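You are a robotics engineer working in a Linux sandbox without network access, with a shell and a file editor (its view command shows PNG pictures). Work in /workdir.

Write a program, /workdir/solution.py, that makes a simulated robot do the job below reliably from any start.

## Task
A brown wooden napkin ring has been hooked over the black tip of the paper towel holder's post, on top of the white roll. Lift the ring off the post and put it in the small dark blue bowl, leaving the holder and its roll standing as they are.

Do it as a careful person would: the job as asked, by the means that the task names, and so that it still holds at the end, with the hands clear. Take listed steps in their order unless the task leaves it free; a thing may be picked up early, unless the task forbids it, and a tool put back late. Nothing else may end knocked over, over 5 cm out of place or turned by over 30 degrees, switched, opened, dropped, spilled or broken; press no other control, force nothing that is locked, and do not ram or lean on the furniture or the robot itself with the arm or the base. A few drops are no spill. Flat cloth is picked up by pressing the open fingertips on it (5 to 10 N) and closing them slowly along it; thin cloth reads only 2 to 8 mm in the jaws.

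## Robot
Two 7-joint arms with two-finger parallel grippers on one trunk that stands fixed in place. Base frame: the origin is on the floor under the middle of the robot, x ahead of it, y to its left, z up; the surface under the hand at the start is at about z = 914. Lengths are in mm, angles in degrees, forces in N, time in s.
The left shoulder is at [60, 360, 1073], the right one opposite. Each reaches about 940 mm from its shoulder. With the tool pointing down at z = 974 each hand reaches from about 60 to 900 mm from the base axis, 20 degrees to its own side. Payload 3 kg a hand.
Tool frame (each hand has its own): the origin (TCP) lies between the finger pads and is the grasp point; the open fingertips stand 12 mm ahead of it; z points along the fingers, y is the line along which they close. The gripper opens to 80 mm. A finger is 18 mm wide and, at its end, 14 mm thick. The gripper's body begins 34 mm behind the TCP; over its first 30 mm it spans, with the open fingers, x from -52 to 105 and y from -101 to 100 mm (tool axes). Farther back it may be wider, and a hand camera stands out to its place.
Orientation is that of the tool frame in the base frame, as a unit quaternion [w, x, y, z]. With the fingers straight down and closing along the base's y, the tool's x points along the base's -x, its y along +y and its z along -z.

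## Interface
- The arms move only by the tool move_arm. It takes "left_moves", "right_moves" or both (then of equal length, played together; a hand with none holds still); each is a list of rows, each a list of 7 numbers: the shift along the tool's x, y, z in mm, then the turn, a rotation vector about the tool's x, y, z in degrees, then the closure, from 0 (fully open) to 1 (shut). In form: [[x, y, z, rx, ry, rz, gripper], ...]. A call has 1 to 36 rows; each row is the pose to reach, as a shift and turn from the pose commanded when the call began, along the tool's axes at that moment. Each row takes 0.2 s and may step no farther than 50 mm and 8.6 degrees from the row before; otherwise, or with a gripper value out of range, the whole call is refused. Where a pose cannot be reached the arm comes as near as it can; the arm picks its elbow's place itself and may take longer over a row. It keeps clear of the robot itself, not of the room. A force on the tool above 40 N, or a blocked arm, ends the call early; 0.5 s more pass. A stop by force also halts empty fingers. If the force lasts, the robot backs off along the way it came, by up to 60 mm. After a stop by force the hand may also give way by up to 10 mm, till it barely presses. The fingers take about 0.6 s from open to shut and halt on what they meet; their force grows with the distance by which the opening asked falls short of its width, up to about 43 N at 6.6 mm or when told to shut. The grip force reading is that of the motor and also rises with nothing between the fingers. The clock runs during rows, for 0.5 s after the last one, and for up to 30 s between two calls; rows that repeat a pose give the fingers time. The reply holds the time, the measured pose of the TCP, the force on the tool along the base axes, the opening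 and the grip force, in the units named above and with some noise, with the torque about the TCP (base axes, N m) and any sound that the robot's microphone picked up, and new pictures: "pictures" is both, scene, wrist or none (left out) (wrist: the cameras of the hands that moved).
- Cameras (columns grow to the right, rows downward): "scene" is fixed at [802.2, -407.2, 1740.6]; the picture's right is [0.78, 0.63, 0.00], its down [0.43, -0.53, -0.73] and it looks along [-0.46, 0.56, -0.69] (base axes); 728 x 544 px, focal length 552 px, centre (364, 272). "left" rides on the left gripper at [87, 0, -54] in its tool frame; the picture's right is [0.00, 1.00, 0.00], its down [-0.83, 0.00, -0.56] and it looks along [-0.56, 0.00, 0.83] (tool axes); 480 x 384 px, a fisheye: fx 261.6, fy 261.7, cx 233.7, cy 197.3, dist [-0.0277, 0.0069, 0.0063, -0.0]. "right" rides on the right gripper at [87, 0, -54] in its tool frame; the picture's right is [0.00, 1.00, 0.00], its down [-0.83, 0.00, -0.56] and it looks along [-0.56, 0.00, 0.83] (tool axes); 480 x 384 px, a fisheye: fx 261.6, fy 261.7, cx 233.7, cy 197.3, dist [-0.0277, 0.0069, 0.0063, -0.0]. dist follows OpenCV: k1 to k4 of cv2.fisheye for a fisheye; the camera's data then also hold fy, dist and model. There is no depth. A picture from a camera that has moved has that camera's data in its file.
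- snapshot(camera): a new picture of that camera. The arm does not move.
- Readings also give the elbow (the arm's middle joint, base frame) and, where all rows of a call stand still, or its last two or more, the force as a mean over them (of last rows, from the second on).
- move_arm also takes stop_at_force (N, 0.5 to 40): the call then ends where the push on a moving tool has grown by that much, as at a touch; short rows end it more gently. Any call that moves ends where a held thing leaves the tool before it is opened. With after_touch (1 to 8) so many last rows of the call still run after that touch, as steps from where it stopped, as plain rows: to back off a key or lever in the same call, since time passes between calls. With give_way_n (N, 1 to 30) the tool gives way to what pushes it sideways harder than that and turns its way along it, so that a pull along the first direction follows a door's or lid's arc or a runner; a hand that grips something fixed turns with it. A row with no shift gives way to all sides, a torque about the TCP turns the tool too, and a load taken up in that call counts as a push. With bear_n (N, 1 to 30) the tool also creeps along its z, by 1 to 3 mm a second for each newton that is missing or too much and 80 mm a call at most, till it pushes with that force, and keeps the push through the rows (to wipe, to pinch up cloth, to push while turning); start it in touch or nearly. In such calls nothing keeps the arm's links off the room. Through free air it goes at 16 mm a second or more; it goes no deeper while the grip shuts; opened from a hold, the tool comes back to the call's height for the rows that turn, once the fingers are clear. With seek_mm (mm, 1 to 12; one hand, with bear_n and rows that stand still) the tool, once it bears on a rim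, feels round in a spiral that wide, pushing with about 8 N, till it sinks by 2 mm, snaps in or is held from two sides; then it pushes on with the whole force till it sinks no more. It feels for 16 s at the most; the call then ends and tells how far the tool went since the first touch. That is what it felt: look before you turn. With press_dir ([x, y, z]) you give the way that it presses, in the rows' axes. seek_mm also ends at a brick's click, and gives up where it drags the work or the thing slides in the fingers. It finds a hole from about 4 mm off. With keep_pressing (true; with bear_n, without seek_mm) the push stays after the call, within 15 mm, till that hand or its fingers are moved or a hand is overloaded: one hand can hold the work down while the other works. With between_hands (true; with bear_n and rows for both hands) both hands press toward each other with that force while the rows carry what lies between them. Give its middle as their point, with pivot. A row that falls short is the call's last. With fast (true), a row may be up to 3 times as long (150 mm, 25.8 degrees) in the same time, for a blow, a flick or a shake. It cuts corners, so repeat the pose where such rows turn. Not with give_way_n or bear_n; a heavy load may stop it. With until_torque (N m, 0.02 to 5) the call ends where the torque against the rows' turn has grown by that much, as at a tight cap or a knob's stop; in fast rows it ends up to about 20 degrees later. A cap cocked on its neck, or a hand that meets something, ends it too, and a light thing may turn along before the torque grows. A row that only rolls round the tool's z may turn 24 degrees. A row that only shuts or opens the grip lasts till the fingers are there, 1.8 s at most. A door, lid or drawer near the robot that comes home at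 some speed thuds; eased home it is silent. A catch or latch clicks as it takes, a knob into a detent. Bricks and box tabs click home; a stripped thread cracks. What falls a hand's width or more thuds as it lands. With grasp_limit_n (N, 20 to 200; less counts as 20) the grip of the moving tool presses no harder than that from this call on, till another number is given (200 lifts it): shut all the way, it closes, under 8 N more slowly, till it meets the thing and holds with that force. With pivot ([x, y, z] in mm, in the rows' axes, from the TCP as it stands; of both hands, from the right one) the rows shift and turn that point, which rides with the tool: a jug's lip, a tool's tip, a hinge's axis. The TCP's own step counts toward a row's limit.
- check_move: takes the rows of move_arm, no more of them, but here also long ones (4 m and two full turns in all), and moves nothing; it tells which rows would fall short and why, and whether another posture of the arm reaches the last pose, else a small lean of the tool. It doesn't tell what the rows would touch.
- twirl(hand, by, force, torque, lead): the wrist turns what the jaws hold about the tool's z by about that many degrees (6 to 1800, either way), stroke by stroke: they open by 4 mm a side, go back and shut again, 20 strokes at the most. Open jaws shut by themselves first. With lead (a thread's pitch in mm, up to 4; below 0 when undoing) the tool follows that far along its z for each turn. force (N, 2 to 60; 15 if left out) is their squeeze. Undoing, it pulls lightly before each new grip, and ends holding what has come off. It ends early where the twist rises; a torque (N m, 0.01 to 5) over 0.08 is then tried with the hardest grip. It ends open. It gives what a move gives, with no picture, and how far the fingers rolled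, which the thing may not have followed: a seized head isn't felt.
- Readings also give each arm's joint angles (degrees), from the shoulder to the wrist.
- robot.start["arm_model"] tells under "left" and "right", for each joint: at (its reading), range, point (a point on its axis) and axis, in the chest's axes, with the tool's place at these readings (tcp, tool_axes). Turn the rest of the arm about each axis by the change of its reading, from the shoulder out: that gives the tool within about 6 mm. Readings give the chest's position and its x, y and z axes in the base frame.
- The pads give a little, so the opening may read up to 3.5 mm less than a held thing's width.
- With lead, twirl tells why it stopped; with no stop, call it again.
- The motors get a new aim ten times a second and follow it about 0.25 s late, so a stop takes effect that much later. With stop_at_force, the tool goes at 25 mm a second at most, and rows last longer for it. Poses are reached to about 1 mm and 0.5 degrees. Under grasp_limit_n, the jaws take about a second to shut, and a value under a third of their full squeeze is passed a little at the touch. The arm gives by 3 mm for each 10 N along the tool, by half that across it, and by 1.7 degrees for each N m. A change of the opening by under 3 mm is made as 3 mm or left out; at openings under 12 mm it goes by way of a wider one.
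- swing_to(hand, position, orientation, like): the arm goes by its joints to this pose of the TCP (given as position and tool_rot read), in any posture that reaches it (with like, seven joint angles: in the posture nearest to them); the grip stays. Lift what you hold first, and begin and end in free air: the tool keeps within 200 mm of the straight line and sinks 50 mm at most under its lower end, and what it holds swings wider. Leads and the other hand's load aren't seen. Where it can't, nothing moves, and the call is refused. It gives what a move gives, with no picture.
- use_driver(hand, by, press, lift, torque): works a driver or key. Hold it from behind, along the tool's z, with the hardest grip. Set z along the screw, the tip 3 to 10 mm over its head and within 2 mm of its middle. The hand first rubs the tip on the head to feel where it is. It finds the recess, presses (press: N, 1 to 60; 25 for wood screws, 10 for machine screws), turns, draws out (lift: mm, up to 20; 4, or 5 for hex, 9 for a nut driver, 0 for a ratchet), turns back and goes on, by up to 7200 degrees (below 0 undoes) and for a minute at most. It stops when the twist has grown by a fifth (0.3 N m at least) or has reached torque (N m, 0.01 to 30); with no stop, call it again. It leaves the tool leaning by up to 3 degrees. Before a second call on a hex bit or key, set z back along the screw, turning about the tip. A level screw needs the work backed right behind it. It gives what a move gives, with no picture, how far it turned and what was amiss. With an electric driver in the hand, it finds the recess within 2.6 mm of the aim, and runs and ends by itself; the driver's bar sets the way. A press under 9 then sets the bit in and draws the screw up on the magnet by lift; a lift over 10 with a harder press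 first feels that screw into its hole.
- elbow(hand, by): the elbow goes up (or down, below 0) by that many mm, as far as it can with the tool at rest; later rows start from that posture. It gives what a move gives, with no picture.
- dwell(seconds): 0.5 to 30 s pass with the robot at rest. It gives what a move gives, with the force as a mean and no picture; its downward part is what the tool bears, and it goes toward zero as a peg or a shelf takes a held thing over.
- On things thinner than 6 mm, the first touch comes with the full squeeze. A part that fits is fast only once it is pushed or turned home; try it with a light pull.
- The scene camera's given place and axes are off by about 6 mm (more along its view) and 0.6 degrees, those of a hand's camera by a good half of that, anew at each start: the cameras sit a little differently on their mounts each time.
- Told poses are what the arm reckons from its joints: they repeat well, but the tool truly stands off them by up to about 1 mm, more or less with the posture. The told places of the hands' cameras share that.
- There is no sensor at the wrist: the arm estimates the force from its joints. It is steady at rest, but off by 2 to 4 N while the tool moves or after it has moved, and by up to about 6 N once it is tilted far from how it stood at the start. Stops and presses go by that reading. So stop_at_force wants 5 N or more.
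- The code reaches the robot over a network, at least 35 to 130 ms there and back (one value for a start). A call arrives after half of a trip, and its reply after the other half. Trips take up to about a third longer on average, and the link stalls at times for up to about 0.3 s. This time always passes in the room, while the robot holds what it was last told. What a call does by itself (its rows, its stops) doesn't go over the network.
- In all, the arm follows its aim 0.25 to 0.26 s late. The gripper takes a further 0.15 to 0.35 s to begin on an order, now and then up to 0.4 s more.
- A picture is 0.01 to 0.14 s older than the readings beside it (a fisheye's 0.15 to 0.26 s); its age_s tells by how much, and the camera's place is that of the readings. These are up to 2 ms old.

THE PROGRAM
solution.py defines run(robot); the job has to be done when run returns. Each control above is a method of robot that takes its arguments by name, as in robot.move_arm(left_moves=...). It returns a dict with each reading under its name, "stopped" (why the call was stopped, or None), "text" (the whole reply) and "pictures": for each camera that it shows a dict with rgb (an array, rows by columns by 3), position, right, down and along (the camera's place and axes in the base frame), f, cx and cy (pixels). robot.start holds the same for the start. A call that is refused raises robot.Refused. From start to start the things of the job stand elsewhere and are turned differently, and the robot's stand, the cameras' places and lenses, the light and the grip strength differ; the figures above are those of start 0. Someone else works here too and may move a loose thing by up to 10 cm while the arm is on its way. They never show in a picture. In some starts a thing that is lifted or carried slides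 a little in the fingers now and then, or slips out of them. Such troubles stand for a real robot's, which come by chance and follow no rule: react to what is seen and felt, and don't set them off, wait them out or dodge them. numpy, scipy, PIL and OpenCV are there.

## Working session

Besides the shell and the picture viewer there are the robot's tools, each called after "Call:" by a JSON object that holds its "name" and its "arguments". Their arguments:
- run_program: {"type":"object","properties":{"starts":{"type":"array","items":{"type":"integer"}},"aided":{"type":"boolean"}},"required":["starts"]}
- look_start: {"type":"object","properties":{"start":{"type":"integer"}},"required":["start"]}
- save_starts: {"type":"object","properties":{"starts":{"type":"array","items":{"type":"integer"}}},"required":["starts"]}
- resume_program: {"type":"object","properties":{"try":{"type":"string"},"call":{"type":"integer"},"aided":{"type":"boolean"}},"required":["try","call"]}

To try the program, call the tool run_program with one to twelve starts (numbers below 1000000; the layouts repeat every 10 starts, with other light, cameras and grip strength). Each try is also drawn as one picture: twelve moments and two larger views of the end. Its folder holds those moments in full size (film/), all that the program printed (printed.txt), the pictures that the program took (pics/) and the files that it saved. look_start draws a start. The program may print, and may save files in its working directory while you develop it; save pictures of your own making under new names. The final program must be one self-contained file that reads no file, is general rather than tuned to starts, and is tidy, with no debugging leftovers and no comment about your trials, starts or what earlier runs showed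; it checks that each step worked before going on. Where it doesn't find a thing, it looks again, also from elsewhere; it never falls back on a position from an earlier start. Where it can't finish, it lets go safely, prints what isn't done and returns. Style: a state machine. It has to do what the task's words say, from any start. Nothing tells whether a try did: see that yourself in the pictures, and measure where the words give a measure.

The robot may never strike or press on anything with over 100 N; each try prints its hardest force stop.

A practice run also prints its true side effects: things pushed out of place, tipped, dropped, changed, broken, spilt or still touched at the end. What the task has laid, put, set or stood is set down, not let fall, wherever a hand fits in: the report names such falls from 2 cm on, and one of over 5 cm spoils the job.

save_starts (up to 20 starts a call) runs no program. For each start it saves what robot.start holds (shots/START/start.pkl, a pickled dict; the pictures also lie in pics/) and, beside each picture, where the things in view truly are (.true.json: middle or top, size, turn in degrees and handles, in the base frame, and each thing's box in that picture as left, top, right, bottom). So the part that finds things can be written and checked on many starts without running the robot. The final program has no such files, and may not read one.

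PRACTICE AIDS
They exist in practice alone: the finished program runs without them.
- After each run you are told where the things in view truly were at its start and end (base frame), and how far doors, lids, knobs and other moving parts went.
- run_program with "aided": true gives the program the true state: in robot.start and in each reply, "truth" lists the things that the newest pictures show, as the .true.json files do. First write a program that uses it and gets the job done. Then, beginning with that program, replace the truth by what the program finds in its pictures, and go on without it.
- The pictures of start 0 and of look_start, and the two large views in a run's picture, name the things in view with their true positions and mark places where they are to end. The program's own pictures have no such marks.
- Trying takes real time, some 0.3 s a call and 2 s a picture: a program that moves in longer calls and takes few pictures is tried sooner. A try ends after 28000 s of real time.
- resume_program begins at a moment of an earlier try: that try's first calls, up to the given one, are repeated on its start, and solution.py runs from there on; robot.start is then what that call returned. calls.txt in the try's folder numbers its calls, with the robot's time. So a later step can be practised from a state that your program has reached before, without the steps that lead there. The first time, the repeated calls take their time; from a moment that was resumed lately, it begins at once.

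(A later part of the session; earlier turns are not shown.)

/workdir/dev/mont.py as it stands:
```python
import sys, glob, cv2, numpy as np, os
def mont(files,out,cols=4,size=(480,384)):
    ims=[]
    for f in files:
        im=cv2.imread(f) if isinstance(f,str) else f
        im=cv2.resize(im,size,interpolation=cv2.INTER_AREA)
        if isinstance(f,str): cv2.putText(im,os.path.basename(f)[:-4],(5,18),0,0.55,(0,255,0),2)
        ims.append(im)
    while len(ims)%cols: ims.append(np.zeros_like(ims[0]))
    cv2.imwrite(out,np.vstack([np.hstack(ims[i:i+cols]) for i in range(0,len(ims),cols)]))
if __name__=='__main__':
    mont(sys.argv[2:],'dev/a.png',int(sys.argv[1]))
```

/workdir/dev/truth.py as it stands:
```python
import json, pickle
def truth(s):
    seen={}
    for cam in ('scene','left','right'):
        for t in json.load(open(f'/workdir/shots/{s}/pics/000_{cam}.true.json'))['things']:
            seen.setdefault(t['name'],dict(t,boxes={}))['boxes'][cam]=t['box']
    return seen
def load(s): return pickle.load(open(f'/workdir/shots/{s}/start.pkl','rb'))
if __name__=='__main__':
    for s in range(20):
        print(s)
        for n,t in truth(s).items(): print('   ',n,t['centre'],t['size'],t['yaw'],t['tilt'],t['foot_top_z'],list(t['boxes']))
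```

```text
{'name': 'paper towel holder', 'centre': [560.0, 140.0, 1064.0], 'size': [120.0, 120.0, 300.0], 'yaw': -90.0, 'tilt': 0, 'foot_top_z': [914.0, 1214.0]}
{'name': 'bottle of dish soap cap', 'centre': [940.0, -70.0, 1149.0], 'size': [32.0, 32.0, 14.0], 'yaw': -90.0, 'tilt': 0, 'foot_top_z': [1142.0, 1156.0]}
{'name': 'steel mixing bowl', 'centre': [645.0, -347.0, 976.0], 'size': [270.0, 263.0, 116.0], 'yaw': -90.0, 'tilt': 0, 'foot_top_z': [918.0, 1034.0]}
over2 14.8 None [527.1, -36.8, 1100.5] [0.7, 0.4, -0.3] 46.5 30.2 [30.8, 2.2, 3.9, 111.5, -0.1, 66.1, 24.9] [137.9, -306.8, 1386.2]
over3 16.2 None [526.8, -37.4, 1009.9] [0.4, -2.2, 1.3] 46.5 30.2 [30.5, 7.1, 4.2, 119.0, -0.6, 54.0, 25.2] [161.1, -293.1, 1376.0]
over4 17.4 None [527.1, -37.1, 965.2] [0.9, -0.8, -1.2] 46.5 30.1 [30.5, 10.7, 4.3, 121.4, -1.0, 48.0, 25.5] [176.9, -284.0, 1368.1]
touch 21.1 stopped in row 16 (right hand): the force on the tool changed by as much as was asked; the commanded pose now lies on the row's line, as far along as the tool got [527.3, -37.5, 945.4] [-0.8, -1.8, -1.0] 46.5 29.8 [30.4, 12.5, 4.3, 122.2, -1.2, 45.4, 25.6] [185.0, -279.1, 1363.9]
time_s: 21.1
left_position: [300.3, 270.2, 1449.7]
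left_tool_rot: [-0.001, 0.217, 0.976, 0.001]
left_force: [0.3, -0.2, 0.1]
left_torque: [-0.17, 0.13, 0.28]
left_width: 80.0
left_grasp_force: 0.0
left_joint angles: [13.8, -34.4, 3.1, 91.7, 1.9, 122.8, -7.7]
left_elbow: [-48.9, 381.8, 1380.1]
right_position: [527.3, -37.5, 945.4]
right_tool_rot: [-0.001, -0.086, 0.996, 0.0]
right_force: [-0.8, -1.8, -1.0]
right_torque: [0.09, -0.08, 0.1]
right_width: 46.5
right_grasp_force: 29.8
right_joint angles: [30.4, 12.5, 4.3, 122.2, -1.2, 45.4, 25.6]
right_elbow: [185.0, -279.1, 1363.9]
right joints allow a turn about the tool's z of: [100.0, -240.0]
chest position: [0.0, 0.1, 1073.1]
chest axes: [[1.0, 0.0, 0.0], [0.0, 1.0, 0.0], [0.0, 0.0, 1.0]]
stopped in row 16 (right hand): the force on the tool changed by as much as was asked; the commanded pose now lies on the row's line, as far along as the tool got
open 22.3 None [527.3, -37.5, 945.3] [-0.7, -1.7, -1.4] 57.5 0.1 [30.4, 12.5, 4.3, 122.2, -1.2, 45.4, 25.6] [185.0, -279.1, 1363.9]
up 24.1 None [526.3, -37.0, 1050.4] [1.2, -0.7, -2.4] 57.5 0.0 [30.0, 4.4, 4.9, 116.2, -0.4, 59.3, 24.6] [147.8, -300.8, 1382.0]
up2 25.8 None [526.9, -35.3, 1250.0] [1.6, -1.1, -1.5] 79.6 0.0 [29.4, 2.3, 5.7, 89.3, -0.4, 88.6, 25.2] [139.0, -306.0, 1384.9]

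start 5: the program ran to its end; ended at 27 s after 14 calls; force stops 0; side effects: none; picture: runs/003_start5/film.png
truly, at the start (base frame, mm): napkin ring middle [560.0, 90.0, 1209.0], turned -90.0 degrees; dark blue bowl middle [654.0, -94.0, 942.0], turned 94.0 degrees
truly, at the end (base frame, mm): napkin ring middle [654.0, -93.0, 933.0], turned -126.0 degrees; dark blue bowl middle [654.0, -94.0, 942.0], turned 94.0 degrees; pink straw cup lid middle [789.0, -140.0, 1135.0], turned -90.0 degrees; paper towel roll middle [560.0, 90.0, 1059.0], turned -90.0 degrees; pink straw cup middle [789.0, -140.0, 1009.0], turned -90.0 degrees; bottle of dish soap cap middle [940.0, -120.0, 1149.0], turned -90.0 degrees; paper towel holder middle [560.0, 90.0, 1064.0], turned -90.0 degrees; bottle of dish soap middle [940.0, -120.0, 1028.0], turned -90.0 degrees; steel mixing bowl middle [645.0, -397.0, 976.0], turned -90.0 degrees; plug middle [894.0, -260.0, 930.0], turned -90.0 degrees
truly, parts that move: kitchen sink hot tap turns from 0 (shut) to 85 (open) degrees: 0 at the start, 0 to 0 on the way, 0 at the end
-90.0, 'tilt': 0, 'foot_top_z': [1142.0, 1156.0]}
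{'name': 'bottle of dish soap', 'centre': [940.0, -120.0, 1028.0], 'size': [68.0, 68.0, 228.0], 'yaw': -90.0, 'tilt': 0, 'foot_top_z': [914.0, 1142.0]}
{'name': 'paper towel holder', 'centre': [560.0, 90.0, 1064.0], 'size': [120.0, 120.0, 300.0], 'yaw': -90.0, 'tilt': 0, 'foot_top_z': [914.0, 1214.0]}
{'name': 'steel mixing bowl', 'centre': [645.0, -397.0, 976.0], 'size': [270.0, 263.0, 116.0], 'yaw': -90.0, 'tilt': 0, 'foot_top_z': [918.0, 1034.0]}
over2 14.8 None [653.8, -93.7, 1100.1] [-1.0, 0.4, -0.7] 45.8 43.8 [22.4, 17.2, 2.1, 91.3, -0.9, 71.5, 15.0] [218.1, -292.2, 1350.1]
over3 16.2 None [653.9, -93.6, 1010.9] [-0.6, -0.4, -0.4] 45.8 44.2 [22.1, 20.7, 2.3, 99.5, -0.8, 59.5, 14.5] [234.0, -285.8, 1339.0]
over4 17.6 None [653.7, -93.8, 964.5] [0.6, 0.8, -1.4] 45.8 43.3 [22.0, 23.7, 2.3, 102.1, -0.9, 54.0, 14.6] [247.0, -281.1, 1328.9]
touch 21.5 stopped in row 17 (right hand): the force on the tool changed by as much as was asked; the commanded pose now lies on the row's line, as far along as the tool got [654.1, -93.5, 944.6] [-1.2, 1.8, -0.9] 45.8 43.6 [22.1, 25.6, 2.3, 102.2, -1.1, 52.8, 14.7] [254.1, -278.0, 1322.0]
time_s: 21.5
left_position: [299.6, 270.2, 1449.8]
left_tool_rot: [-0.001, 0.217, 0.976, 0.001]
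left_force: [0.5, -1.1, -0.9]
left_torque: [-0.03, 0.01, -0.24]
left_width: 80.0
left_grasp_force: 0.0
left_joint angles: [34.5, -34.8, -6.2, 91.6, -4.3, 123.1, 2.0]
left_elbow: [-27.9, 431.1, 1379.1]
right_position: [654.1, -93.5, 944.6]
right_tool_rot: [-0.005, -0.088, 0.996, 0.0]
right_force: [-1.2, 1.8, -0.9]
right_torque: [-0.16, -0.27, 0.15]
right_width: 45.8
right_grasp_force: 43.6
right_joint angles: [22.1, 25.6, 2.3, 102.2, -1.1, 52.8, 14.7]
right_elbow: [254.1, -278.0, 1322.0]
right joints allow a turn about the tool's z of: [110.0, -250.0]
chest position: [-0.2, 0.1, 1073.1]
chest axes: [[1.0, 0.0, 0.0], [0.0, 1.0, 0.0], [0.0, 0.0, 1.0]]
stopped in row 17 (right hand): the force on the tool changed by as much as was asked; the commanded pose now lies on the row's line, as far along as the tool got
open 22.9 None [654.1, -93.5, 944.6] [-1.2, 1.9, -1.3] 57.8 0.1 [22.1, 25.6, 2.3, 102.2, -1.1, 52.8, 14.7] [254.1, -278.0, 1322.0]
up 24.7 None [653.4, -94.1, 1049.7] [0.3, 0.3, -2.2] 57.8 0.1 [22.0, 18.8, 2.5, 96.4, -1.0, 65.0, 15.0] [225.0, -289.0, 1345.9]
up2 26.5 None [652.5, -94.3, 1250.5] [-1.7, -0.6, -1.2] 79.8 0.1 [21.9, 19.9, 3.1, 65.2, -1.2, 94.8, 15.0] [229.9, -287.0, 1342.1]

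start 6: the program ran to its end; ended at 27 s after 14 calls; force stops 0; side effects: none; picture: runs/003_start6/film.png
truly, at the start (base frame, mm): napkin ring middle [610.0, 40.0, 1209.0], turned -90.0 degrees; dark blue bowl middle [521.0, -122.0, 942.0], turned -101.0 degrees; paper towel roll middle [610.0, 40.0, 1059.0], turned -90.0 degrees
truly, at the end (base frame, mm): napkin ring middle [520.0, -124.0, 933.0], turned -114.0 degrees; dark blue bowl middle [521.0, -122.0, 942.0], turned -101.0 degrees; paper towel roll middle [610.0, 40.0, 1059.0], turned -90.0 degrees; pink straw cup lid middle [808.0, -190.0, 1135.0], turned -90.0 degrees; paper towel holder middle [610.0, 40.0, 1064.0], turned -90.0 degrees; pink straw cup middle [808.0, -190.0, 1009.0], turned -90.0 degrees
truly, parts that move: cutlery top drawer slides from 0 (shut) to 380 (open) mm: 0 at the start, 0 to 0 on the way, 0 at the end
0], 'yaw': -90.0, 'tilt': 0, 'foot_top_z': [922.0, 1197.0]}
{'name': 'pink straw cup lid', 'centre': [808.0, -190.0, 1135.0], 'size': [96.0, 96.0, 61.0], 'yaw': -90.0, 'tilt': 0, 'foot_top_z': [1104.0, 1165.0]}
{'name': 'paper towel holder', 'centre': [610.0, 40.0, 1064.0], 'size': [120.0, 120.0, 300.0], 'yaw': -90.0, 'tilt': 0, 'foot_top_z': [914.0, 1214.0]}
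{'name': 'pink straw cup', 'centre': [808.0, -190.0, 1009.0], 'size': [94.0, 94.0, 190.0], 'yaw': -90.0, 'tilt': 0, 'foot_top_z': [914.0, 1104.0]}
over2 14.9 None [520.8, -122.0, 1100.2] [0.7, -0.1, 0.8] 48.5 34.9 [13.9, -6.3, 12.9, 121.3, 1.6, 64.8, 16.1] [99.9, -330.9, 1396.1]
over3 16.3 None [521.6, -121.6, 1010.6] [0.0, 0.9, 0.4] 48.5 34.9 [14.0, -0.8, 13.3, 129.1, 0.2, 51.5, 17.2] [129.0, -323.0, 1390.1]
over4 17.7 None [521.1, -121.9, 964.1] [0.4, 0.6, 0.2] 48.5 34.8 [14.0, 3.3, 13.3, 131.7, -1.1, 44.9, 18.1] [151.0, -318.0, 1383.9]
touch 21.9 stopped in row 18 (right hand): the force on the tool changed by as much as was asked; the commanded pose now lies on the row's line, as far along as the tool got [520.8, -121.8, 942.5] [2.3, -0.1, 0.6] 48.5 35.2 [14.1, 5.7, 13.2, 132.3, -1.8, 42.4, 18.6] [162.8, -315.0, 1379.0]
time_s: 21.9
left_position: [300.0, 270.0, 1449.8]
left_tool_rot: [0.002, 0.216, 0.976, 0.0]
left_force: [0.7, 0.0, -1.1]
left_torque: [0.03, -0.14, 0.04]
left_width: 79.9
left_grasp_force: 0.0
left_joint angles: [28.8, -34.7, -3.7, 91.9, -2.5, 122.5, -0.6]
left_elbow: [-35.8, 419.0, 1380.1]
right_position: [520.8, -121.8, 942.5]
right_tool_rot: [-0.003, -0.086, 0.996, 0.0]
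right_force: [2.3, -0.1, 0.6]
right_torque: [-0.08, 0.0, 0.09]
right_width: 48.5
right_grasp_force: 35.2
right_joint angles: [14.1, 5.7, 13.2, 132.3, -1.8, 42.4, 18.6]
right_elbow: [162.8, -315.0, 1379.0]
right joints allow a turn about the tool's z of: [100.0, -230.0]
chest position: [-0.1, -0.1, 1073.0]
chest axes: [[1.0, 0.0, 0.0], [0.0, 1.0, 0.0], [0.0, 0.0, 1.0]]
stopped in row 18 (right hand): the force on the tool changed by as much as was asked; the commanded pose now lies on the row's line, as far along as the tool got
open 23.3 None [520.8, -121.8, 942.5] [2.6, 0.0, 0.1] 58.5 0.1 [14.1, 5.7, 13.2, 132.3, -1.8, 42.4, 18.6] [162.8, -315.0, 1379.0]
up 25.2 None [520.4, -122.5, 1050.3] [1.0, -0.4, -0.3] 58.5 0.1 [13.9, -3.7, 13.2, 126.0, 1.1, 57.9, 16.6] [113.8, -326.9, 1394.0]
up2 27.0 None [520.0, -122.3, 1249.6] [0.2, 0.2, -1.6] 79.9 0.0 [13.5, -7.7, 12.7, 101.0, 1.7, 86.2, 15.7] [91.9, -334.2, 1397.2]

start 7: the program ran to its end; ended at 25 s after 14 calls; force stops 0; side effects: none; picture: runs/003_start7/film.png
truly, at the start (base frame, mm): napkin ring middle [560.0, 90.0, 1209.0], turned -90.0 degrees; dark blue bowl middle [513.0, -84.0, 942.0], turned -51.0 degrees
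truly, at the end (base frame, mm): napkin ring middle [512.0, -84.0, 933.0], turned -125.0 degrees; dark blue bowl middle [513.0, -84.0, 942.0], turned -51.0 degrees; paper towel roll middle [560.0, 90.0, 1059.0], turned -90.0 degrees; pink straw cup lid middle [734.0, -140.0, 1135.0], turned -90.0 degrees; pink straw cup middle [734.0, -140.0, 1009.0], turned -90.0 degrees; paper towel holder middle [560.0, 90.0, 1064.0], turned -90.0 degrees; bottle of dish soap cap middle [940.0, -120.0, 1149.0], turned -90.0 degrees; steel mixing bowl middle [645.0, -397.0, 976.0], turned -90.0 degrees
truly, parts that move: cutlery top drawer slides from 0 (shut) to 380 (open) mm: 0 at the start, 0 to 0 on the way, 0 at the end
1.0], 'yaw': -90.0, 'tilt': 0, 'foot_top_z': [1104.0, 1165.0]}
{'name': 'pink straw cup', 'centre': [734.0, -140.0, 1009.0], 'size': [94.0, 94.0, 190.0], 'yaw': -90.0, 'tilt': 0, 'foot_top_z': [914.0, 1104.0]}
{'name': 'paper towel holder', 'centre': [560.0, 90.0, 1064.0], 'size': [120.0, 120.0, 300.0], 'yaw': -90.0, 'tilt': 0, 'foot_top_z': [914.0, 1214.0]}
{'name': 'bottle of dish soap cap', 'centre': [940.0, -120.0, 1149.0], 'size': [32.0, 32.0, 14.0], 'yaw': -90.0, 'tilt': 0, 'foot_top_z': [1142.0, 1156.0]}
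over2 14.3 None [512.7, -83.8, 1100.1] [-0.4, -0.9, 1.4] 45.9 23.9 [22.6, -4.3, 8.5, 119.3, 0.8, 64.8, 20.6] [108.0, -327.0, 1393.9]
over3 15.7 None [513.1, -84.7, 1010.5] [0.1, -1.2, 0.7] 45.9 24.1 [22.4, 1.1, 8.8, 126.7, -0.1, 52.2, 21.6] [136.0, -314.9, 1386.8]
over4 17.1 None [512.7, -84.0, 964.3] [-0.3, -2.3, 1.9] 45.9 23.8 [22.5, 5.1, 8.9, 129.2, -1.4, 45.9, 22.4] [156.1, -306.1, 1380.0]
touch 20.0 stopped in row 12 (right hand): the force on the tool changed by as much as was asked; the commanded pose now lies on the row's line, as far along as the tool got [513.1, -83.7, 951.4] [-0.2, -2.5, 1.1] 45.9 24.0 [22.5, 6.5, 8.9, 129.6, -1.7, 44.1, 22.6] [163.0, -304.1, 1378.0]
time_s: 20.0
left_position: [299.9, 270.3, 1449.6]
left_tool_rot: [0.001, 0.214, 0.977, -0.001]
left_force: [0.2, -2.1, 0.3]
left_torque: [0.29, 0.12, 0.05]
left_width: 79.9
left_grasp_force: 0.1
left_joint angles: [34.2, -34.9, -6.1, 91.8, -4.0, 122.8, 2.3]
left_elbow: [-28.9, 431.1, 1378.9]
right_position: [513.1, -83.7, 951.4]
right_tool_rot: [0.0, -0.087, 0.996, -0.002]
right_force: [-0.2, -2.5, 1.1]
right_torque: [0.42, 0.01, 0.19]
right_width: 45.9
right_grasp_force: 24.0
right_joint angles: [22.5, 6.5, 8.9, 129.6, -1.7, 44.1, 22.6]
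right_elbow: [163.0, -304.1, 1378.0]
right joints allow a turn about the tool's z of: [90.0, -230.0]
chest position: [0.0, -0.2, 1073.2]
chest axes: [[1.0, 0.0, 0.0], [0.0, 1.0, 0.0], [0.0, 0.0, 1.0]]
stopped in row 12 (right hand): the force on the tool changed by as much as was asked; the commanded pose now lies on the row's line, as far along as the tool got
open 21.4 None [513.1, -83.7, 951.4] [-0.1, -2.6, 1.2] 57.7 0.0 [22.5, 6.5, 8.9, 129.6, -1.7, 44.1, 22.6] [163.0, -304.1, 1378.0]
up 23.0 None [512.5, -83.9, 1049.8] [0.8, -1.0, -0.5] 57.7 0.0 [22.2, -1.7, 9.2, 123.8, 0.1, 58.0, 21.3] [122.2, -320.9, 1391.0]
up2 24.7 None [513.6, -85.9, 1250.4] [0.1, -0.8, 0.6] 79.9 0.0 [21.4, -5.1, 9.1, 98.0, 1.1, 87.0, 20.4] [104.1, -329.1, 1395.0]

start 8: the program ran to its end; ended at 27 s after 14 calls; force stops 0; side effects: none; picture: runs/003_start8/film.png
truly, at the start (base frame, mm): napkin ring middle [610.0, 40.0, 1209.0], turned -90.0 degrees; dark blue bowl middle [515.0, -118.0, 942.0], turned -90.0 degrees; pink straw cup lid middle [680.0, -148.0, 1135.0], turned -90.0 degrees; paper towel roll middle [610.0, 40.0, 1059.0], turned -90.0 degrees
truly, at the end (base frame, mm): napkin ring middle [515.0, -118.0, 933.0], turned -124.0 degrees; dark blue bowl middle [515.0, -118.0, 942.0], turned -90.0 degrees; pink straw cup lid middle [680.0, -148.0, 1135.0], turned -90.0 degrees; paper towel roll middle [610.0, 40.0, 1059.0], turned -90.0 degrees; pink straw cup middle [680.0, -148.0, 1009.0], turned -90.0 degrees; paper towel holder middle [610.0, 40.0, 1064.0], turned -90.0 degrees
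truly, parts that move: cutlery top drawer slides from 0 (shut) to 380 (open) mm: 0 at the start, 0 to 0 on the way, 0 at the end
96.0, 61.0], 'yaw': -90.0, 'tilt': 0, 'foot_top_z': [1104.0, 1165.0]}
{'name': 'paper towel roll', 'centre': [610.0, 40.0, 1059.0], 'size': [94.0, 94.0, 275.0], 'yaw': -90.0, 'tilt': 0, 'foot_top_z': [922.0, 1197.0]}
{'name': 'pink straw cup', 'centre': [680.0, -148.0, 1009.0], 'size': [94.0, 94.0, 190.0], 'yaw': -90.0, 'tilt': 0, 'foot_top_z': [914.0, 1104.0]}
{'name': 'paper towel holder', 'centre': [610.0, 40.0, 1064.0], 'size': [120.0, 120.0, 300.0], 'yaw': -90.0, 'tilt': 0, 'foot_top_z': [914.0, 1214.0]}
over2 14.8 None [515.5, -118.5, 1100.5] [2.1, 0.7, 1.3] 46.8 23.9 [21.0, -6.9, 6.7, 122.1, 0.8, 64.4, 17.3] [97.1, -335.0, 1397.1]
over3 16.1 None [514.5, -117.8, 1010.3] [1.1, 1.2, 1.0] 46.8 24.0 [20.9, -1.4, 7.2, 129.8, 0.1, 51.5, 18.0] [126.0, -323.9, 1390.9]
over4 17.6 None [514.8, -118.5, 964.8] [0.5, 2.0, 0.4] 46.8 24.0 [20.7, 2.7, 7.2, 132.2, -0.3, 45.3, 18.1] [146.8, -315.9, 1385.0]
touch 21.9 stopped in row 18 (right hand): the force on the tool changed by as much as was asked; the commanded pose now lies on the row's line, as far along as the tool got [515.3, -117.8, 941.5] [0.8, 1.1, 1.4] 46.2 22.6 [20.7, 5.3, 7.2, 132.9, -0.6, 42.2, 18.4] [160.0, -311.0, 1380.1]
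time_s: 21.9
left_position: [300.3, 270.2, 1449.8]
left_tool_rot: [0.0, 0.217, 0.976, -0.001]
left_force: [-0.1, 0.8, -0.8]
left_torque: [-0.21, -0.14, -0.12]
left_width: 80.0
left_grasp_force: 0.0
left_joint angles: [23.2, -34.4, -1.2, 91.8, -0.7, 122.6, -3.3]
left_elbow: [-41.0, 404.9, 1380.0]
right_position: [515.3, -117.8, 941.5]
right_tool_rot: [-0.004, -0.087, 0.996, 0.001]
right_force: [0.8, 1.1, 1.4]
right_torque: [-0.19, 0.01, -0.16]
right_width: 46.2
right_grasp_force: 22.6
right_joint angles: [20.7, 5.3, 7.2, 132.9, -0.6, 42.2, 18.4]
right_elbow: [160.0, -311.0, 1380.1]
right joints allow a turn about the tool's z of: [100.0, -230.0]
chest position: [-0.0, 0.1, 1073.0]
chest axes: [[1.0, 0.0, 0.0], [0.0, 1.0, 0.0], [0.0, 0.0, 1.0]]
stopped in row 18 (right hand): the force on the tool changed by as much as was asked; the commanded pose now lies on the row's line, as far along as the tool got
open 23.2 None [515.3, -117.8, 941.6] [0.8, 1.0, 1.5] 58.0 0.0 [20.7, 5.3, 7.2, 132.9, -0.6, 42.2, 18.4] [160.0, -311.0, 1380.1]
up 25.0 None [514.2, -118.2, 1050.6] [1.9, -0.6, 1.0] 58.3 0.0 [20.5, -4.4, 7.4, 126.9, 0.6, 57.4, 17.6] [109.9, -330.2, 1394.1]
up2 26.8 None [514.8, -118.3, 1250.3] [0.4, 0.9, 1.1] 80.0 0.1 [19.9, -7.9, 7.5, 101.2, 1.0, 86.5, 16.8] [91.1, -337.0, 1397.0]

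start 9: the program ran to its end; ended at 29 s after 14 calls; force stops 0; side effects: none; picture: runs/003_start9/film.png
truly, at the start (base frame, mm): napkin ring middle [610.0, 90.0, 1209.0], turned -90.0 degrees; dark blue bowl middle [557.0, -109.0, 942.0], turned -178.0 degrees
truly, at the end (base frame, mm): napkin ring middle [555.0, -109.0, 933.0], turned -119.0 degrees; dark blue bowl middle [557.0, -109.0, 942.0], turned -178.0 degrees; paper towel roll middle [610.0, 90.0, 1059.0], turned -90.0 degrees; pink straw cup lid middle [806.0, -140.0, 1135.0], turned -90.0 degrees; pink straw cup middle [806.0, -140.0, 1009.0], turned -90.0 degrees; paper towel holder middle [610.0, 90.0, 1064.0], turned -90.0 degrees; steel mixing bowl middle [695.0, -396.0, 976.0], turned -90.0 degrees; bottle of dish soap cap middle [990.0, -120.0, 1149.0], turned -90.0 degrees
tilt': 0, 'foot_top_z': [914.0, 1104.0]}
{'name': 'paper towel holder', 'centre': [610.0, 90.0, 1064.0], 'size': [120.0, 120.0, 300.0], 'yaw': -90.0, 'tilt': 0, 'foot_top_z': [914.0, 1214.0]}
{'name': 'steel mixing bowl', 'centre': [695.0, -396.0, 976.0], 'size': [270.0, 263.0, 116.0], 'yaw': -90.0, 'tilt': 0, 'foot_top_z': [918.0, 1034.0]}
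{'name': 'bottle of dish soap cap', 'centre': [990.0, -120.0, 1149.0], 'size': [32.0, 32.0, 14.0], 'yaw': -90.0, 'tilt': 0, 'foot_top_z': [1142.0, 1156.0]}
over2 17.2 None [557.3, -109.7, 1100.0] [-2.6, 1.8, 0.5] 47.3 37.0 [17.3, 0.3, 9.4, 113.8, -0.1, 65.8, 17.0] [134.9, -321.9, 1388.9]
over3 18.6 None [556.5, -109.6, 1009.6] [-3.0, 1.3, -0.1] 47.3 36.7 [17.4, 5.3, 9.6, 121.5, -1.1, 53.3, 17.7] [160.9, -314.0, 1380.1]
over4 19.9 None [556.6, -109.4, 965.4] [-1.6, 1.9, -0.3] 47.3 37.0 [17.5, 9.2, 9.5, 123.6, -2.1, 47.6, 18.1] [181.0, -308.0, 1372.1]
touch 23.6 stopped in row 16 (right hand): the force on the tool changed by as much as was asked; the commanded pose now lies on the row's line, as far along as the tool got [557.3, -109.1, 946.3] [-1.4, 1.9, 0.8] 47.3 36.7 [17.5, 11.0, 9.4, 124.3, -2.6, 45.1, 18.5] [190.0, -304.9, 1368.0]
time_s: 23.6
left_position: [300.3, 270.1, 1449.4]
left_tool_rot: [-0.002, 0.217, 0.976, 0.0]
left_force: [-0.7, 2.1, -1.4]
left_torque: [-0.23, -0.05, 0.08]
left_width: 80.1
left_grasp_force: 0.1
left_joint angles: [32.1, -34.6, -5.2, 91.7, -3.4, 122.9, 1.0]
left_elbow: [-31.1, 425.9, 1379.9]
right_position: [557.3, -109.1, 946.3]
right_tool_rot: [-0.002, -0.089, 0.996, -0.001]
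right_force: [-1.4, 1.9, 0.8]
right_torque: [-0.29, 0.05, 0.19]
right_width: 47.3
right_grasp_force: 36.7
right_joint angles: [17.5, 11.0, 9.4, 124.3, -2.6, 45.1, 18.5]
right_elbow: [190.0, -304.9, 1368.0]
right joints allow a turn about the tool's z of: [100.0, -230.0]
chest position: [-0.1, -0.1, 1072.9]
chest axes: [[1.0, 0.0, 0.0], [0.0, 1.0, 0.0], [0.0, 0.0, 1.0]]
stopped in row 16 (right hand): the force on the tool changed by as much as was asked; the commanded pose now lies on the row's line, as far along as the tool got
open 25.0 None [557.4, -109.1, 946.3] [-1.4, 1.8, 0.2] 58.1 0.0 [17.5, 11.0, 9.4, 124.3, -2.6, 45.1, 18.5] [190.0, -304.9, 1368.0]
up 26.9 None [556.0, -109.1, 1050.1] [-1.6, 1.3, -0.3] 58.1 0.0 [17.2, 2.6, 9.8, 118.5, -0.7, 58.9, 17.2] [146.8, -318.0, 1385.0]
up2 28.7 None [556.8, -108.7, 1249.7] [-0.6, 2.1, -0.1] 80.1 0.1 [16.9, -0.3, 10.0, 92.6, -0.1, 87.5, 17.2] [132.0, -323.1, 1389.0]

start 10: the program ran to its end; ended at 26 s after 14 calls; force stops 0; side effects: none; picture: runs/003_start10/film.png
truly, at the start (base frame, mm): napkin ring middle [560.0, 140.0, 1209.0], turned -90.0 degrees; dark blue bowl middle [447.0, -58.0, 942.0], turned -53.0 degrees; paper towel roll middle [560.0, 140.0, 1059.0], turned -90.0 degrees; pink straw cup lid middle [668.0, -90.0, 1135.0], turned -90.0 degrees
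truly, at the end (base frame, mm): napkin ring middle [446.0, -58.0, 933.0], turned -125.0 degrees; dark blue bowl middle [447.0, -58.0, 942.0], turned -53.0 degrees; pink straw cup lid middle [668.0, -90.0, 1135.0], turned -90.0 degrees; paper towel roll middle [560.0, 140.0, 1059.0], turned -90.0 degrees; pink straw cup middle [668.0, -90.0, 1009.0], turned -90.0 degrees; paper towel holder middle [560.0, 140.0, 1064.0], turned -90.0 degrees
, 61.0], 'yaw': -90.0, 'tilt': 0, 'foot_top_z': [1104.0, 1165.0]}
{'name': 'paper towel roll', 'centre': [560.0, 140.0, 1059.0], 'size': [94.0, 94.0, 275.0], 'yaw': -90.0, 'tilt': 0, 'foot_top_z': [922.0, 1197.0]}
{'name': 'pink straw cup', 'centre': [668.0, -90.0, 1009.0], 'size': [94.0, 94.0, 190.0], 'yaw': -90.0, 'tilt': 0, 'foot_top_z': [914.0, 1104.0]}
{'name': 'paper towel holder', 'centre': [560.0, 140.0, 1064.0], 'size': [120.0, 120.0, 300.0], 'yaw': -90.0, 'tilt': 0, 'foot_top_z': [914.0, 1214.0]}
over2 14.9 None [447.2, -57.6, 1099.7] [-0.5, -0.9, 1.8] 46.2 21.8 [19.0, -11.7, 18.0, 126.9, 4.0, 63.9, 25.0] [63.9, -332.1, 1398.1]
over3 16.3 None [446.3, -57.2, 1010.6] [-0.6, -2.6, 2.0] 46.2 22.4 [18.9, -5.6, 19.0, 134.3, 2.4, 51.1, 26.4] [94.9, -320.1, 1395.0]
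over4 17.7 None [446.7, -57.8, 965.3] [0.9, -0.6, 2.3] 46.2 21.8 [18.8, -1.2, 19.2, 137.0, 0.6, 44.2, 27.1] [119.0, -311.0, 1391.1]
touch 21.3 stopped in row 15 (right hand): the force on the tool changed by as much as was asked; the commanded pose now lies on the row's line, as far along as the tool got [447.3, -58.2, 946.3] [-1.0, -2.0, 3.8] 46.2 22.3 [18.7, 1.1, 19.1, 137.7, -0.4, 41.4, 28.3] [131.0, -306.9, 1387.8]
time_s: 21.3
left_position: [300.0, 270.1, 1449.6]
left_tool_rot: [0.001, 0.215, 0.977, 0.0]
left_force: [-0.9, 0.6, 0.2]
left_torque: [0.03, -0.21, -0.06]
left_width: 80.1
left_grasp_force: 0.1
left_joint angles: [14.6, -34.6, 2.6, 92.0, 1.8, 122.5, -7.1]
left_elbow: [-49.0, 385.1, 1380.0]
right_position: [447.3, -58.2, 946.3]
right_tool_rot: [-0.001, -0.086, 0.996, 0.0]
right_force: [-1.0, -2.0, 3.8]
right_torque: [0.16, -0.04, 0.08]
right_width: 46.2
right_grasp_force: 22.3
right_joint angles: [18.7, 1.1, 19.1, 137.7, -0.4, 41.4, 28.3]
right_elbow: [131.0, -306.9, 1387.8]
right joints allow a turn about the tool's z of: [90.0, -230.0]
chest position: [0.0, 0.0, 1073.0]
chest axes: [[1.0, 0.0, 0.0], [0.0, 1.0, 0.0], [0.0, 0.0, 1.0]]
stopped in row 15 (right hand): the force on the tool changed by as much as was asked; the commanded pose now lies on the row's line, as far along as the tool got
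open 22.5 None [447.3, -58.2, 946.3] [-0.9, -2.0, 3.5] 58.1 0.1 [18.7, 1.1, 19.1, 137.7, -0.4, 41.4, 28.3] [131.0, -306.9, 1387.8]
up 24.3 None [446.8, -58.4, 1049.8] [2.4, -1.3, 0.6] 58.1 0.0 [18.8, -8.8, 18.6, 131.4, 3.4, 57.0, 25.5] [78.9, -326.1, 1397.0]
up2 26.0 None [446.5, -58.8, 1250.4] [-0.2, -0.5, 0.2] 80.1 0.0 [18.3, -13.0, 17.1, 106.0, 3.8, 86.3, 24.4] [58.0, -335.1, 1399.1]

start 11: the program ran to its end; ended at 28 s after 14 calls; force stops 0; side effects: none; picture: runs/003_start11/film.png
truly, at the start (base frame, mm): napkin ring middle [610.0, 90.0, 1209.0], turned -90.0 degrees; dark blue bowl middle [669.0, -105.0, 942.0], turned -24.0 degrees; paper towel roll middle [610.0, 90.0, 1059.0], turned -90.0 degrees; paper towel holder middle [610.0, 90.0, 1064.0], turned -90.0 degrees
truly, at the end (base frame, mm): napkin ring middle [668.0, -105.0, 933.0], turned -125.0 degrees; dark blue bowl middle [669.0, -105.0, 942.0], turned -24.0 degrees; pink straw cup lid middle [868.0, -140.0, 1135.0], turned -90.0 degrees; paper towel roll middle [610.0, 90.0, 1059.0], turned -90.0 degrees; pink straw cup middle [868.0, -140.0, 1009.0], turned -90.0 degrees; bottle of dish soap cap middle [990.0, -120.0, 1149.0], turned -90.0 degrees; paper towel holder middle [610.0, 90.0, 1064.0], turned -90.0 degrees; bottle of dish soap middle [990.0, -120.0, 1028.0], turned -90.0 degrees; steel mixing bowl middle [695.0, -397.0, 976.0], turned -90.0 degrees
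truly, parts that move: kitchen sink hot tap turns from 0 (shut) to 85 (open) degrees: 0 at the start, 0 to 0 on the way, 0 at the end
: -90.0, 'tilt': 0, 'foot_top_z': [1142.0, 1156.0]}
{'name': 'paper towel holder', 'centre': [610.0, 90.0, 1064.0], 'size': [120.0, 120.0, 300.0], 'yaw': -90.0, 'tilt': 0, 'foot_top_z': [914.0, 1214.0]}
{'name': 'bottle of dish soap', 'centre': [990.0, -120.0, 1028.0], 'size': [68.0, 68.0, 228.0], 'yaw': -90.0, 'tilt': 0, 'foot_top_z': [914.0, 1142.0]}
{'name': 'steel mixing bowl', 'centre': [695.0, -397.0, 976.0], 'size': [270.0, 263.0, 116.0], 'yaw': -90.0, 'tilt': 0, 'foot_top_z': [918.0, 1034.0]}
over2 17.8 None [668.9, -104.7, 1099.1] [1.1, -0.9, 0.7] 45.8 39.4 [15.5, 19.1, 8.7, 88.9, -3.1, 71.9, 15.0] [230.9, -300.1, 1344.8]
over3 19.3 None [669.1, -104.4, 1010.2] [1.0, -1.6, 0.2] 45.6 38.5 [15.3, 22.8, 8.5, 96.7, -3.3, 60.7, 14.6] [246.9, -296.1, 1332.8]
over4 20.7 None [668.7, -104.9, 965.3] [1.4, -1.3, 0.4] 45.6 39.1 [15.6, 25.5, 8.1, 99.5, -4.3, 55.2, 15.3] [259.0, -292.2, 1323.0]
touch 23.4 stopped in row 10 (right hand): the force on the tool changed by as much as was asked; the commanded pose now lies on the row's line, as far along as the tool got [668.8, -105.2, 956.0] [1.9, -0.9, -0.1] 45.6 38.7 [15.7, 26.1, 8.0, 100.0, -4.5, 54.1, 15.4] [262.0, -291.9, 1321.0]
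time_s: 23.4
left_position: [300.0, 270.0, 1449.9]
left_tool_rot: [-0.001, 0.215, 0.977, 0.001]
left_force: [2.3, -1.6, 1.6]
left_torque: [0.23, 0.31, -0.04]
left_width: 80.0
left_grasp_force: 0.0
left_joint angles: [19.0, -34.3, 0.7, 91.7, 0.4, 122.8, -5.0]
left_elbow: [-43.9, 395.1, 1379.9]
right_position: [668.8, -105.2, 956.0]
right_tool_rot: [0.001, -0.088, 0.996, -0.001]
right_force: [1.9, -0.9, -0.1]
right_torque: [0.09, 0.22, 0.02]
right_width: 45.6
right_grasp_force: 38.7
right_joint angles: [15.7, 26.1, 8.0, 100.0, -4.5, 54.1, 15.4]
right_elbow: [262.0, -291.9, 1321.0]
right joints allow a turn about the tool's z of: [110.0, -250.0]
chest position: [0.1, 0.0, 1072.9]
chest axes: [[1.0, 0.0, 0.0], [0.0, 1.0, 0.0], [0.0, 0.0, 1.0]]
stopped in row 10 (right hand): the force on the tool changed by as much as was asked; the commanded pose now lies on the row's line, as far along as the tool got
open 24.8 None [668.8, -105.2, 956.0] [1.8, -0.9, -0.2] 57.6 0.1 [15.7, 26.2, 8.0, 100.0, -4.5, 54.1, 15.4] [262.0, -291.9, 1321.0]
up 26.4 None [669.5, -105.4, 1050.0] [0.3, 1.1, -0.5] 57.6 0.1 [15.5, 20.8, 8.4, 93.7, -3.4, 65.8, 15.1] [238.2, -298.0, 1339.2]
up2 28.4 None [669.4, -104.8, 1249.2] [0.9, 0.5, -2.0] 79.6 0.1 [16.7, 23.8, 8.8, 59.6, -3.3, 97.1, 14.2] [250.0, -289.9, 1328.9]

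start 12: the program ran to its end; ended at 26 s after 14 calls; force stops 0; side effects: none; picture: runs/003_start12/film.png
truly, at the start (base frame, mm): napkin ring middle [610.0, 140.0, 1209.0], turned -90.0 degrees; dark blue bowl middle [483.0, -58.0, 942.0], turned 91.0 degrees; paper towel roll middle [610.0, 140.0, 1059.0], turned -90.0 degrees
truly, at the end (base frame, mm): napkin ring middle [480.0, -58.0, 933.0], turned -125.0 degrees; dark blue bowl middle [483.0, -58.0, 942.0], turned 91.0 degrees; pink straw cup lid middle [735.0, -90.0, 1135.0], turned -90.0 degrees; paper towel roll middle [610.0, 140.0, 1059.0], turned -90.0 degrees; pink straw cup middle [735.0, -90.0, 1009.0], turned -90.0 degrees; paper towel holder middle [610.0, 140.0, 1064.0], turned -90.0 degrees
, 96.0, 61.0], 'yaw': -90.0, 'tilt': 0, 'foot_top_z': [1104.0, 1165.0]}
{'name': 'paper towel roll', 'centre': [610.0, 140.0, 1059.0], 'size': [94.0, 94.0, 275.0], 'yaw': -90.0, 'tilt': 0, 'foot_top_z': [922.0, 1197.0]}
{'name': 'pink straw cup', 'centre': [735.0, -90.0, 1009.0], 'size': [94.0, 94.0, 190.0], 'yaw': -90.0, 'tilt': 0, 'foot_top_z': [914.0, 1104.0]}
{'name': 'paper towel holder', 'centre': [610.0, 140.0, 1064.0], 'size': [120.0, 120.0, 300.0], 'yaw': -90.0, 'tilt': 0, 'foot_top_z': [914.0, 1214.0]}
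over2 15.7 None [484.1, -57.6, 1100.1] [0.7, 2.8, -1.1] 46.4 31.0 [31.2, -5.8, 4.2, 121.0, 0.4, 64.7, 25.2] [99.0, -329.0, 1396.1]
over3 17.1 None [483.1, -58.0, 1009.8] [-0.4, 2.0, -1.6] 46.4 30.8 [30.8, -0.6, 4.7, 128.9, 0.0, 51.6, 25.6] [124.0, -313.9, 1390.0]
over4 18.3 None [483.3, -57.7, 965.2] [-0.5, 3.0, -0.8] 46.4 31.0 [30.7, 3.3, 4.9, 131.4, -0.5, 45.2, 25.9] [143.0, -302.9, 1383.9]
touch 21.6 stopped in row 14 (right hand): the force on the tool changed by as much as was asked; the commanded pose now lies on the row's line, as far along as the tool got [482.5, -58.1, 949.0] [-1.2, 2.2, -0.7] 46.4 30.8 [30.6, 4.9, 4.9, 132.1, -0.7, 42.9, 26.1] [150.1, -298.1, 1380.9]
time_s: 21.6
left_position: [300.2, 270.3, 1449.5]
left_tool_rot: [-0.002, 0.216, 0.976, 0.001]
left_force: [0.1, -0.7, -0.8]
left_torque: [0.1, -0.06, -0.03]
left_width: 80.0
left_grasp_force: 0.1
left_joint angles: [30.7, -34.5, -4.6, 91.7, -3.1, 122.9, 0.4]
left_elbow: [-32.0, 423.1, 1379.9]
right_position: [482.5, -58.1, 949.0]
right_tool_rot: [0.001, -0.087, 0.996, 0.0]
right_force: [-1.2, 2.2, -0.7]
right_torque: [-0.18, -0.15, 0.25]
right_width: 46.4
right_grasp_force: 30.8
right_joint angles: [30.6, 4.9, 4.9, 132.1, -0.7, 42.9, 26.1]
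right_elbow: [150.1, -298.1, 1380.9]
right joints allow a turn about the tool's z of: [90.0, -230.0]
chest position: [0.1, 0.0, 1072.9]
chest axes: [[1.0, 0.0, 0.0], [0.0, 1.0, 0.0], [0.0, 0.0, 1.0]]
stopped in row 14 (right hand): the force on the tool changed by as much as was asked; the commanded pose now lies on the row's line, as far along as the tool got
open 22.8 None [482.5, -58.0, 949.0] [-1.0, 2.3, -1.0] 57.6 0.2 [30.6, 4.9, 4.9, 132.1, -0.7, 42.9, 26.1] [150.1, -298.1, 1380.9]
up 24.6 None [483.7, -57.9, 1049.8] [0.3, 1.2, -1.0] 57.6 0.0 [30.1, -3.4, 5.3, 125.8, 0.3, 57.5, 25.3] [111.0, -321.9, 1393.2]
up2 26.4 None [484.0, -58.1, 1250.8] [0.1, 2.7, -1.2] 79.6 0.0 [29.2, -6.7, 5.8, 99.6, 0.7, 87.4, 24.9] [94.9, -331.0, 1395.8]
```

```bash
cd /workdir; cat > dev/t2.py <<'E'
import pickle, numpy as np
from scipy.spatial.transform import Rotation as Rot
for s in range(1,13):
    L=pickle.load(open(f'runs/003_start{s}/log.pkl','rb')); out=[]
    for tag,r in L:
        if tag not in ('close','lift','over','over2','over3','touch'): continue
        t=[t for t in r.get('truth',[]) if t['name']=='napkin ring']
        if not t: continue
        w,x,y,z=r['right_tool_rot']; R=Rot.from_quat([x,y,z,w])
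        d=R.inv().apply(np.array(t[0]['centre'])-r['right_position'])
        out.append(f"{tag[:5]} {d[0]:.0f},{d[1]:.0f},{d[2]:.0f} t{t[0]['tilt']} w{r['right_width']}")
    print(s,' | '.join(out))
print([k for k in L[5][1].keys()])
E
python3 dev/t2.py; python3 dev/mont.py 4 runs/003_start{1,7,11,6}/pics/00{5,8}_right.png
```

```text
1 close 2,0,8 t0 w46.8 | lift 2,-0,9 t0 w46.8 | over 3,-0,14 t12 w45.7 | over2 3,0,15 t12 w45.7 | over3 4,-0,14 t12 w45.7 | touch 3,0,15 t12 w45.7
2 close 1,0,8 t0 w46.5 | lift 2,0,8 t1 w46.5 | over 1,0,8 t20 w46.5 | over2 2,-0,9 t20 w46.5 | over3 2,-0,9 t20 w46.5 | touch 2,0,8 t20 w46.5
3 close 2,0,8 t0 w46.7 | lift 2,1,9 t0 w46.7 | over 2,-0,8 t13 w46.7 | over2 2,0,8 t13 w46.7 | over3 2,0,9 t13 w46.7 | touch 3,1,8 t11 w45.9
4 close 2,1,7 t0 w46.5 | lift 2,1,7 t0 w46.5 | over 2,0,8 t12 w46.5 | over2 2,0,7 t12 w46.5 | over3 2,1,7 t12 w46.5 | touch 2,1,7 t12 w46.5
5 close 0,0,8 t0 w45.8 | lift 0,0,9 t1 w45.8 | over -0,1,9 t5 w45.8 | over2 1,1,9 t5 w45.8 | over3 1,1,9 t5 w45.8 | touch 1,1,9 t6 w45.8
6 close 0,-0,7 t0 w48.5 | lift 0,-0,7 t1 w48.5 | over 1,0,7 t6 w48.5 | over2 1,0,7 t6 w48.5 | over3 1,-0,7 t5 w48.5 | touch 1,-0,7 t6 w48.5
7 close 1,-0,10 t0 w46.2 | lift 1,-0,8 t1 w46.2 | over 1,-0,11 t5 w45.9 | over2 2,0,16 t4 w45.9 | over3 1,-0,16 t4 w45.9 | touch 1,-0,16 t4 w45.9
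8 close 1,0,8 t0 w47.4 | lift 1,0,8 t0 w47.4 | over 1,0,8 t6 w47.4 | over2 0,1,8 t6 w46.8 | over3 1,-0,8 t6 w46.8 | touch 1,0,8 t1 w46.2
9 close 2,-1,8 t0 w47.3 | lift 3,0,8 t0 w47.3 | over 2,0,8 t13 w47.3 | over2 2,0,8 t13 w47.3 | over3 3,0,8 t13 w47.3 | touch 2,-0,8 t13 w47.3
10 close 2,0,7 t0 w46.2 | lift 2,0,8 t0 w46.2 | over 3,-0,8 t12 w46.2 | over2 2,-0,8 t12 w46.2 | over3 2,1,8 t12 w46.2 | touch 2,1,8 t12 w46.2
11 close 0,0,9 t0 w45.9 | lift -0,0,9 t0 w45.9 | over 1,0,13 t13 w45.8 | over2 1,1,13 t12 w45.8 | over3 1,0,18 t11 w45.6 | touch 1,0,18 t11 w45.6
12 close 2,0,8 t0 w46.4 | lift 2,1,9 t0 w46.4 | over 2,-0,8 t20 w46.4 | over2 2,-0,8 t20 w46.4 | over3 2,0,9 t20 w46.4 | touch 1,0,8 t20 w46.4
['stopped', 'text', 'time_s', 'left_position', 'left_tool_rot', 'left_force', 'left_mean force', 'left_torque', 'left_width', 'left_grasp_force', 'left_joint angles', 'left_elbow', 'right_position', 'right_tool_rot', 'right_force', 'right_mean force', 'right_torque', 'right_width', 'right_grasp_force', 'right_joint angles', 'right_elbow', "right joints allow a turn about the tool's z of", 'chest position', 'chest axes', 'truth', 'pictures']
```

View /workdir/dev/a.png

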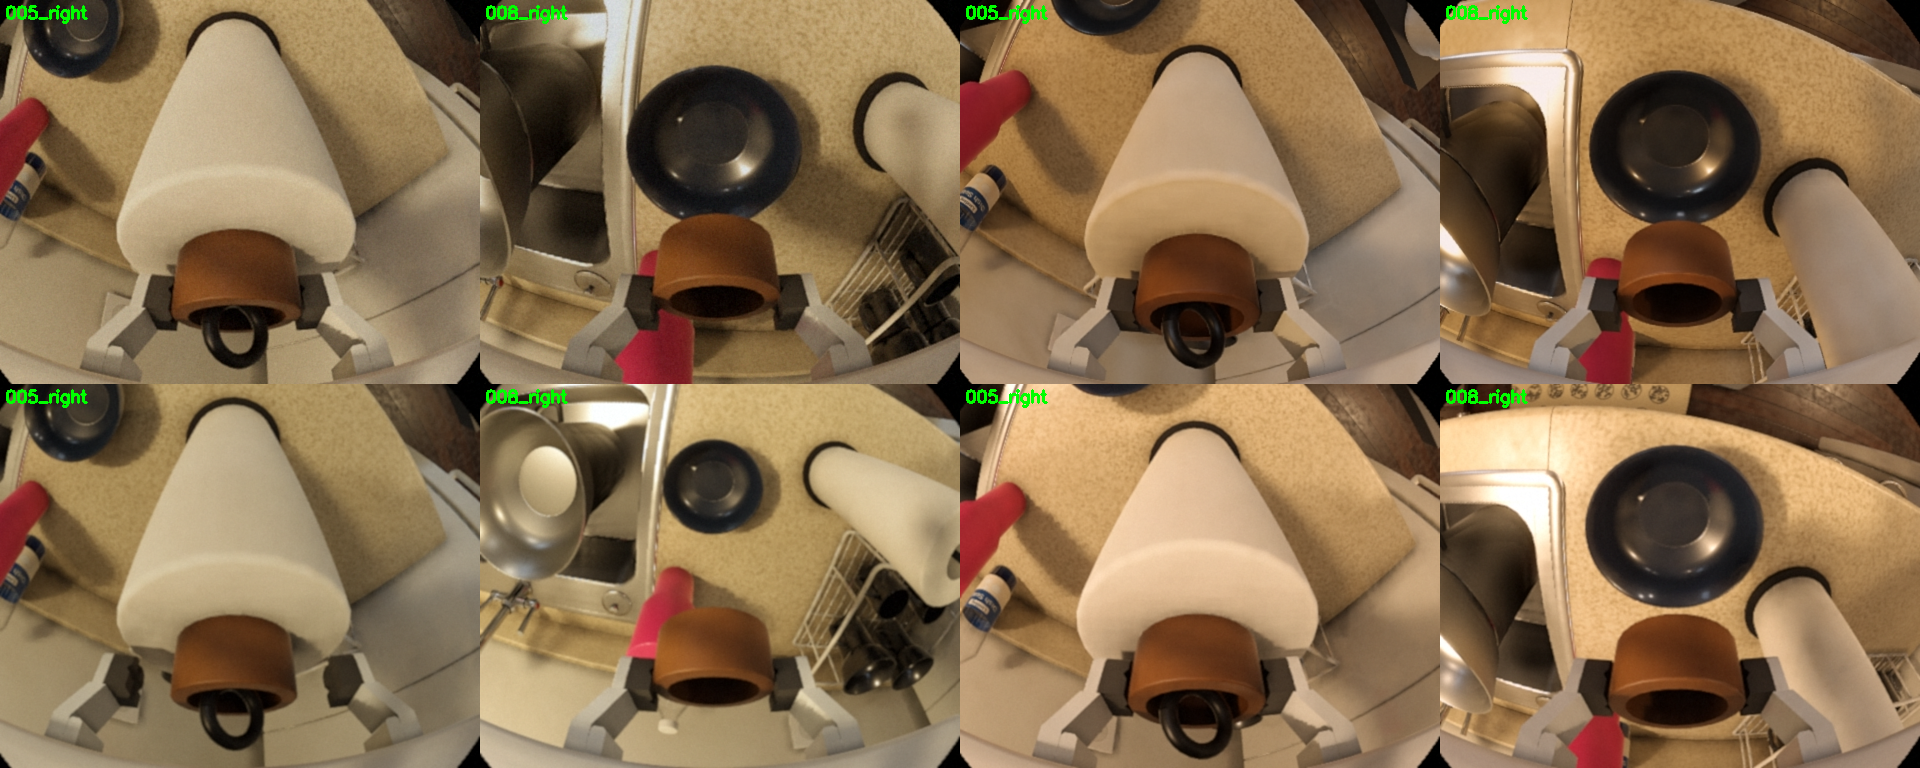

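```bash
cd /workdir; ls runs/003_start11/pics | grep png | tr '\n' ' '; cat > dev/t3.py <<'E'
import sys; sys.path.insert(0,'dev')
from truth import *; from cam import *; from mont import mont
import pickle
def feat(rgb):
    im=cv2.GaussianBlur(rgb.astype(np.float32),(0,0),0.8)+6
    L=np.log(im); a=L[...,0]-L[...,1]; b=L[...,1]-L[...,2]
    br=im[...,1]>np.percentile(im[...,1],60)
    return a-np.median(a[br]), b-np.median(b[br]), np.median(a[br]), np.median(b[br])
ims=[]
for s,tag,cam in ((1,'start','left'),(8,'start','left'),(11,'start','scene'),(6,'view1','right'),(7,'up2','right'),(6,'up2','right')):
    L=dict(pickle.load(open(f'runs/003_start{s}/log.pkl','rb'))); p=L[tag]['pictures'][cam]
    a,b,ma,mb=feat(p['rgb']); print(s,tag,round(float(ma),2),round(float(mb),2))
    ims+= [p['rgb'][:,:,::-1].copy(), cv2.applyColorMap(np.clip(a/0.8*255,0,255).astype(np.uint8),cv2.COLORMAP_JET),cv2.applyColorMap(np.clip((b+0.4)/0.8*255,0,255).astype(np.uint8),cv2.COLORMAP_JET)]
mont(ims,'dev/a.png',6,(320,256))
L=dict(pickle.load(open(f'runs/002_start0/log.pkl','rb')))
print('loop top',tri([(L['down']['pictures']['right'],(232,370)),(L['start']['pictures']['scene'],(480,248))]))
E
python3 dev/t3.py
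```

```text
000_left.png 000_right.png 000_scene.png 001_left.png 002_right.png 004_right.png 004_scene.png 005_right.png 005_scene.png 006_right.png 006_scene.png 007_right.png 007_scene.png 008_right.png 008_scene.png 009_right.png 010_right.png 010_scene.png 011_right.png 012_right.png 012_scene.png 013_right.png 013_scene.png 014_right.png 015_right.png 015_scene.png 1 start 0.14 0.23
8 start 0.23 0.33
11 start 0.18 0.3
6 view1 0.19 0.28
7 up2 0.22 0.35
6 up2 0.19 0.28
loop top [ 563.35881979  141.22155257 1242.42379833]
```

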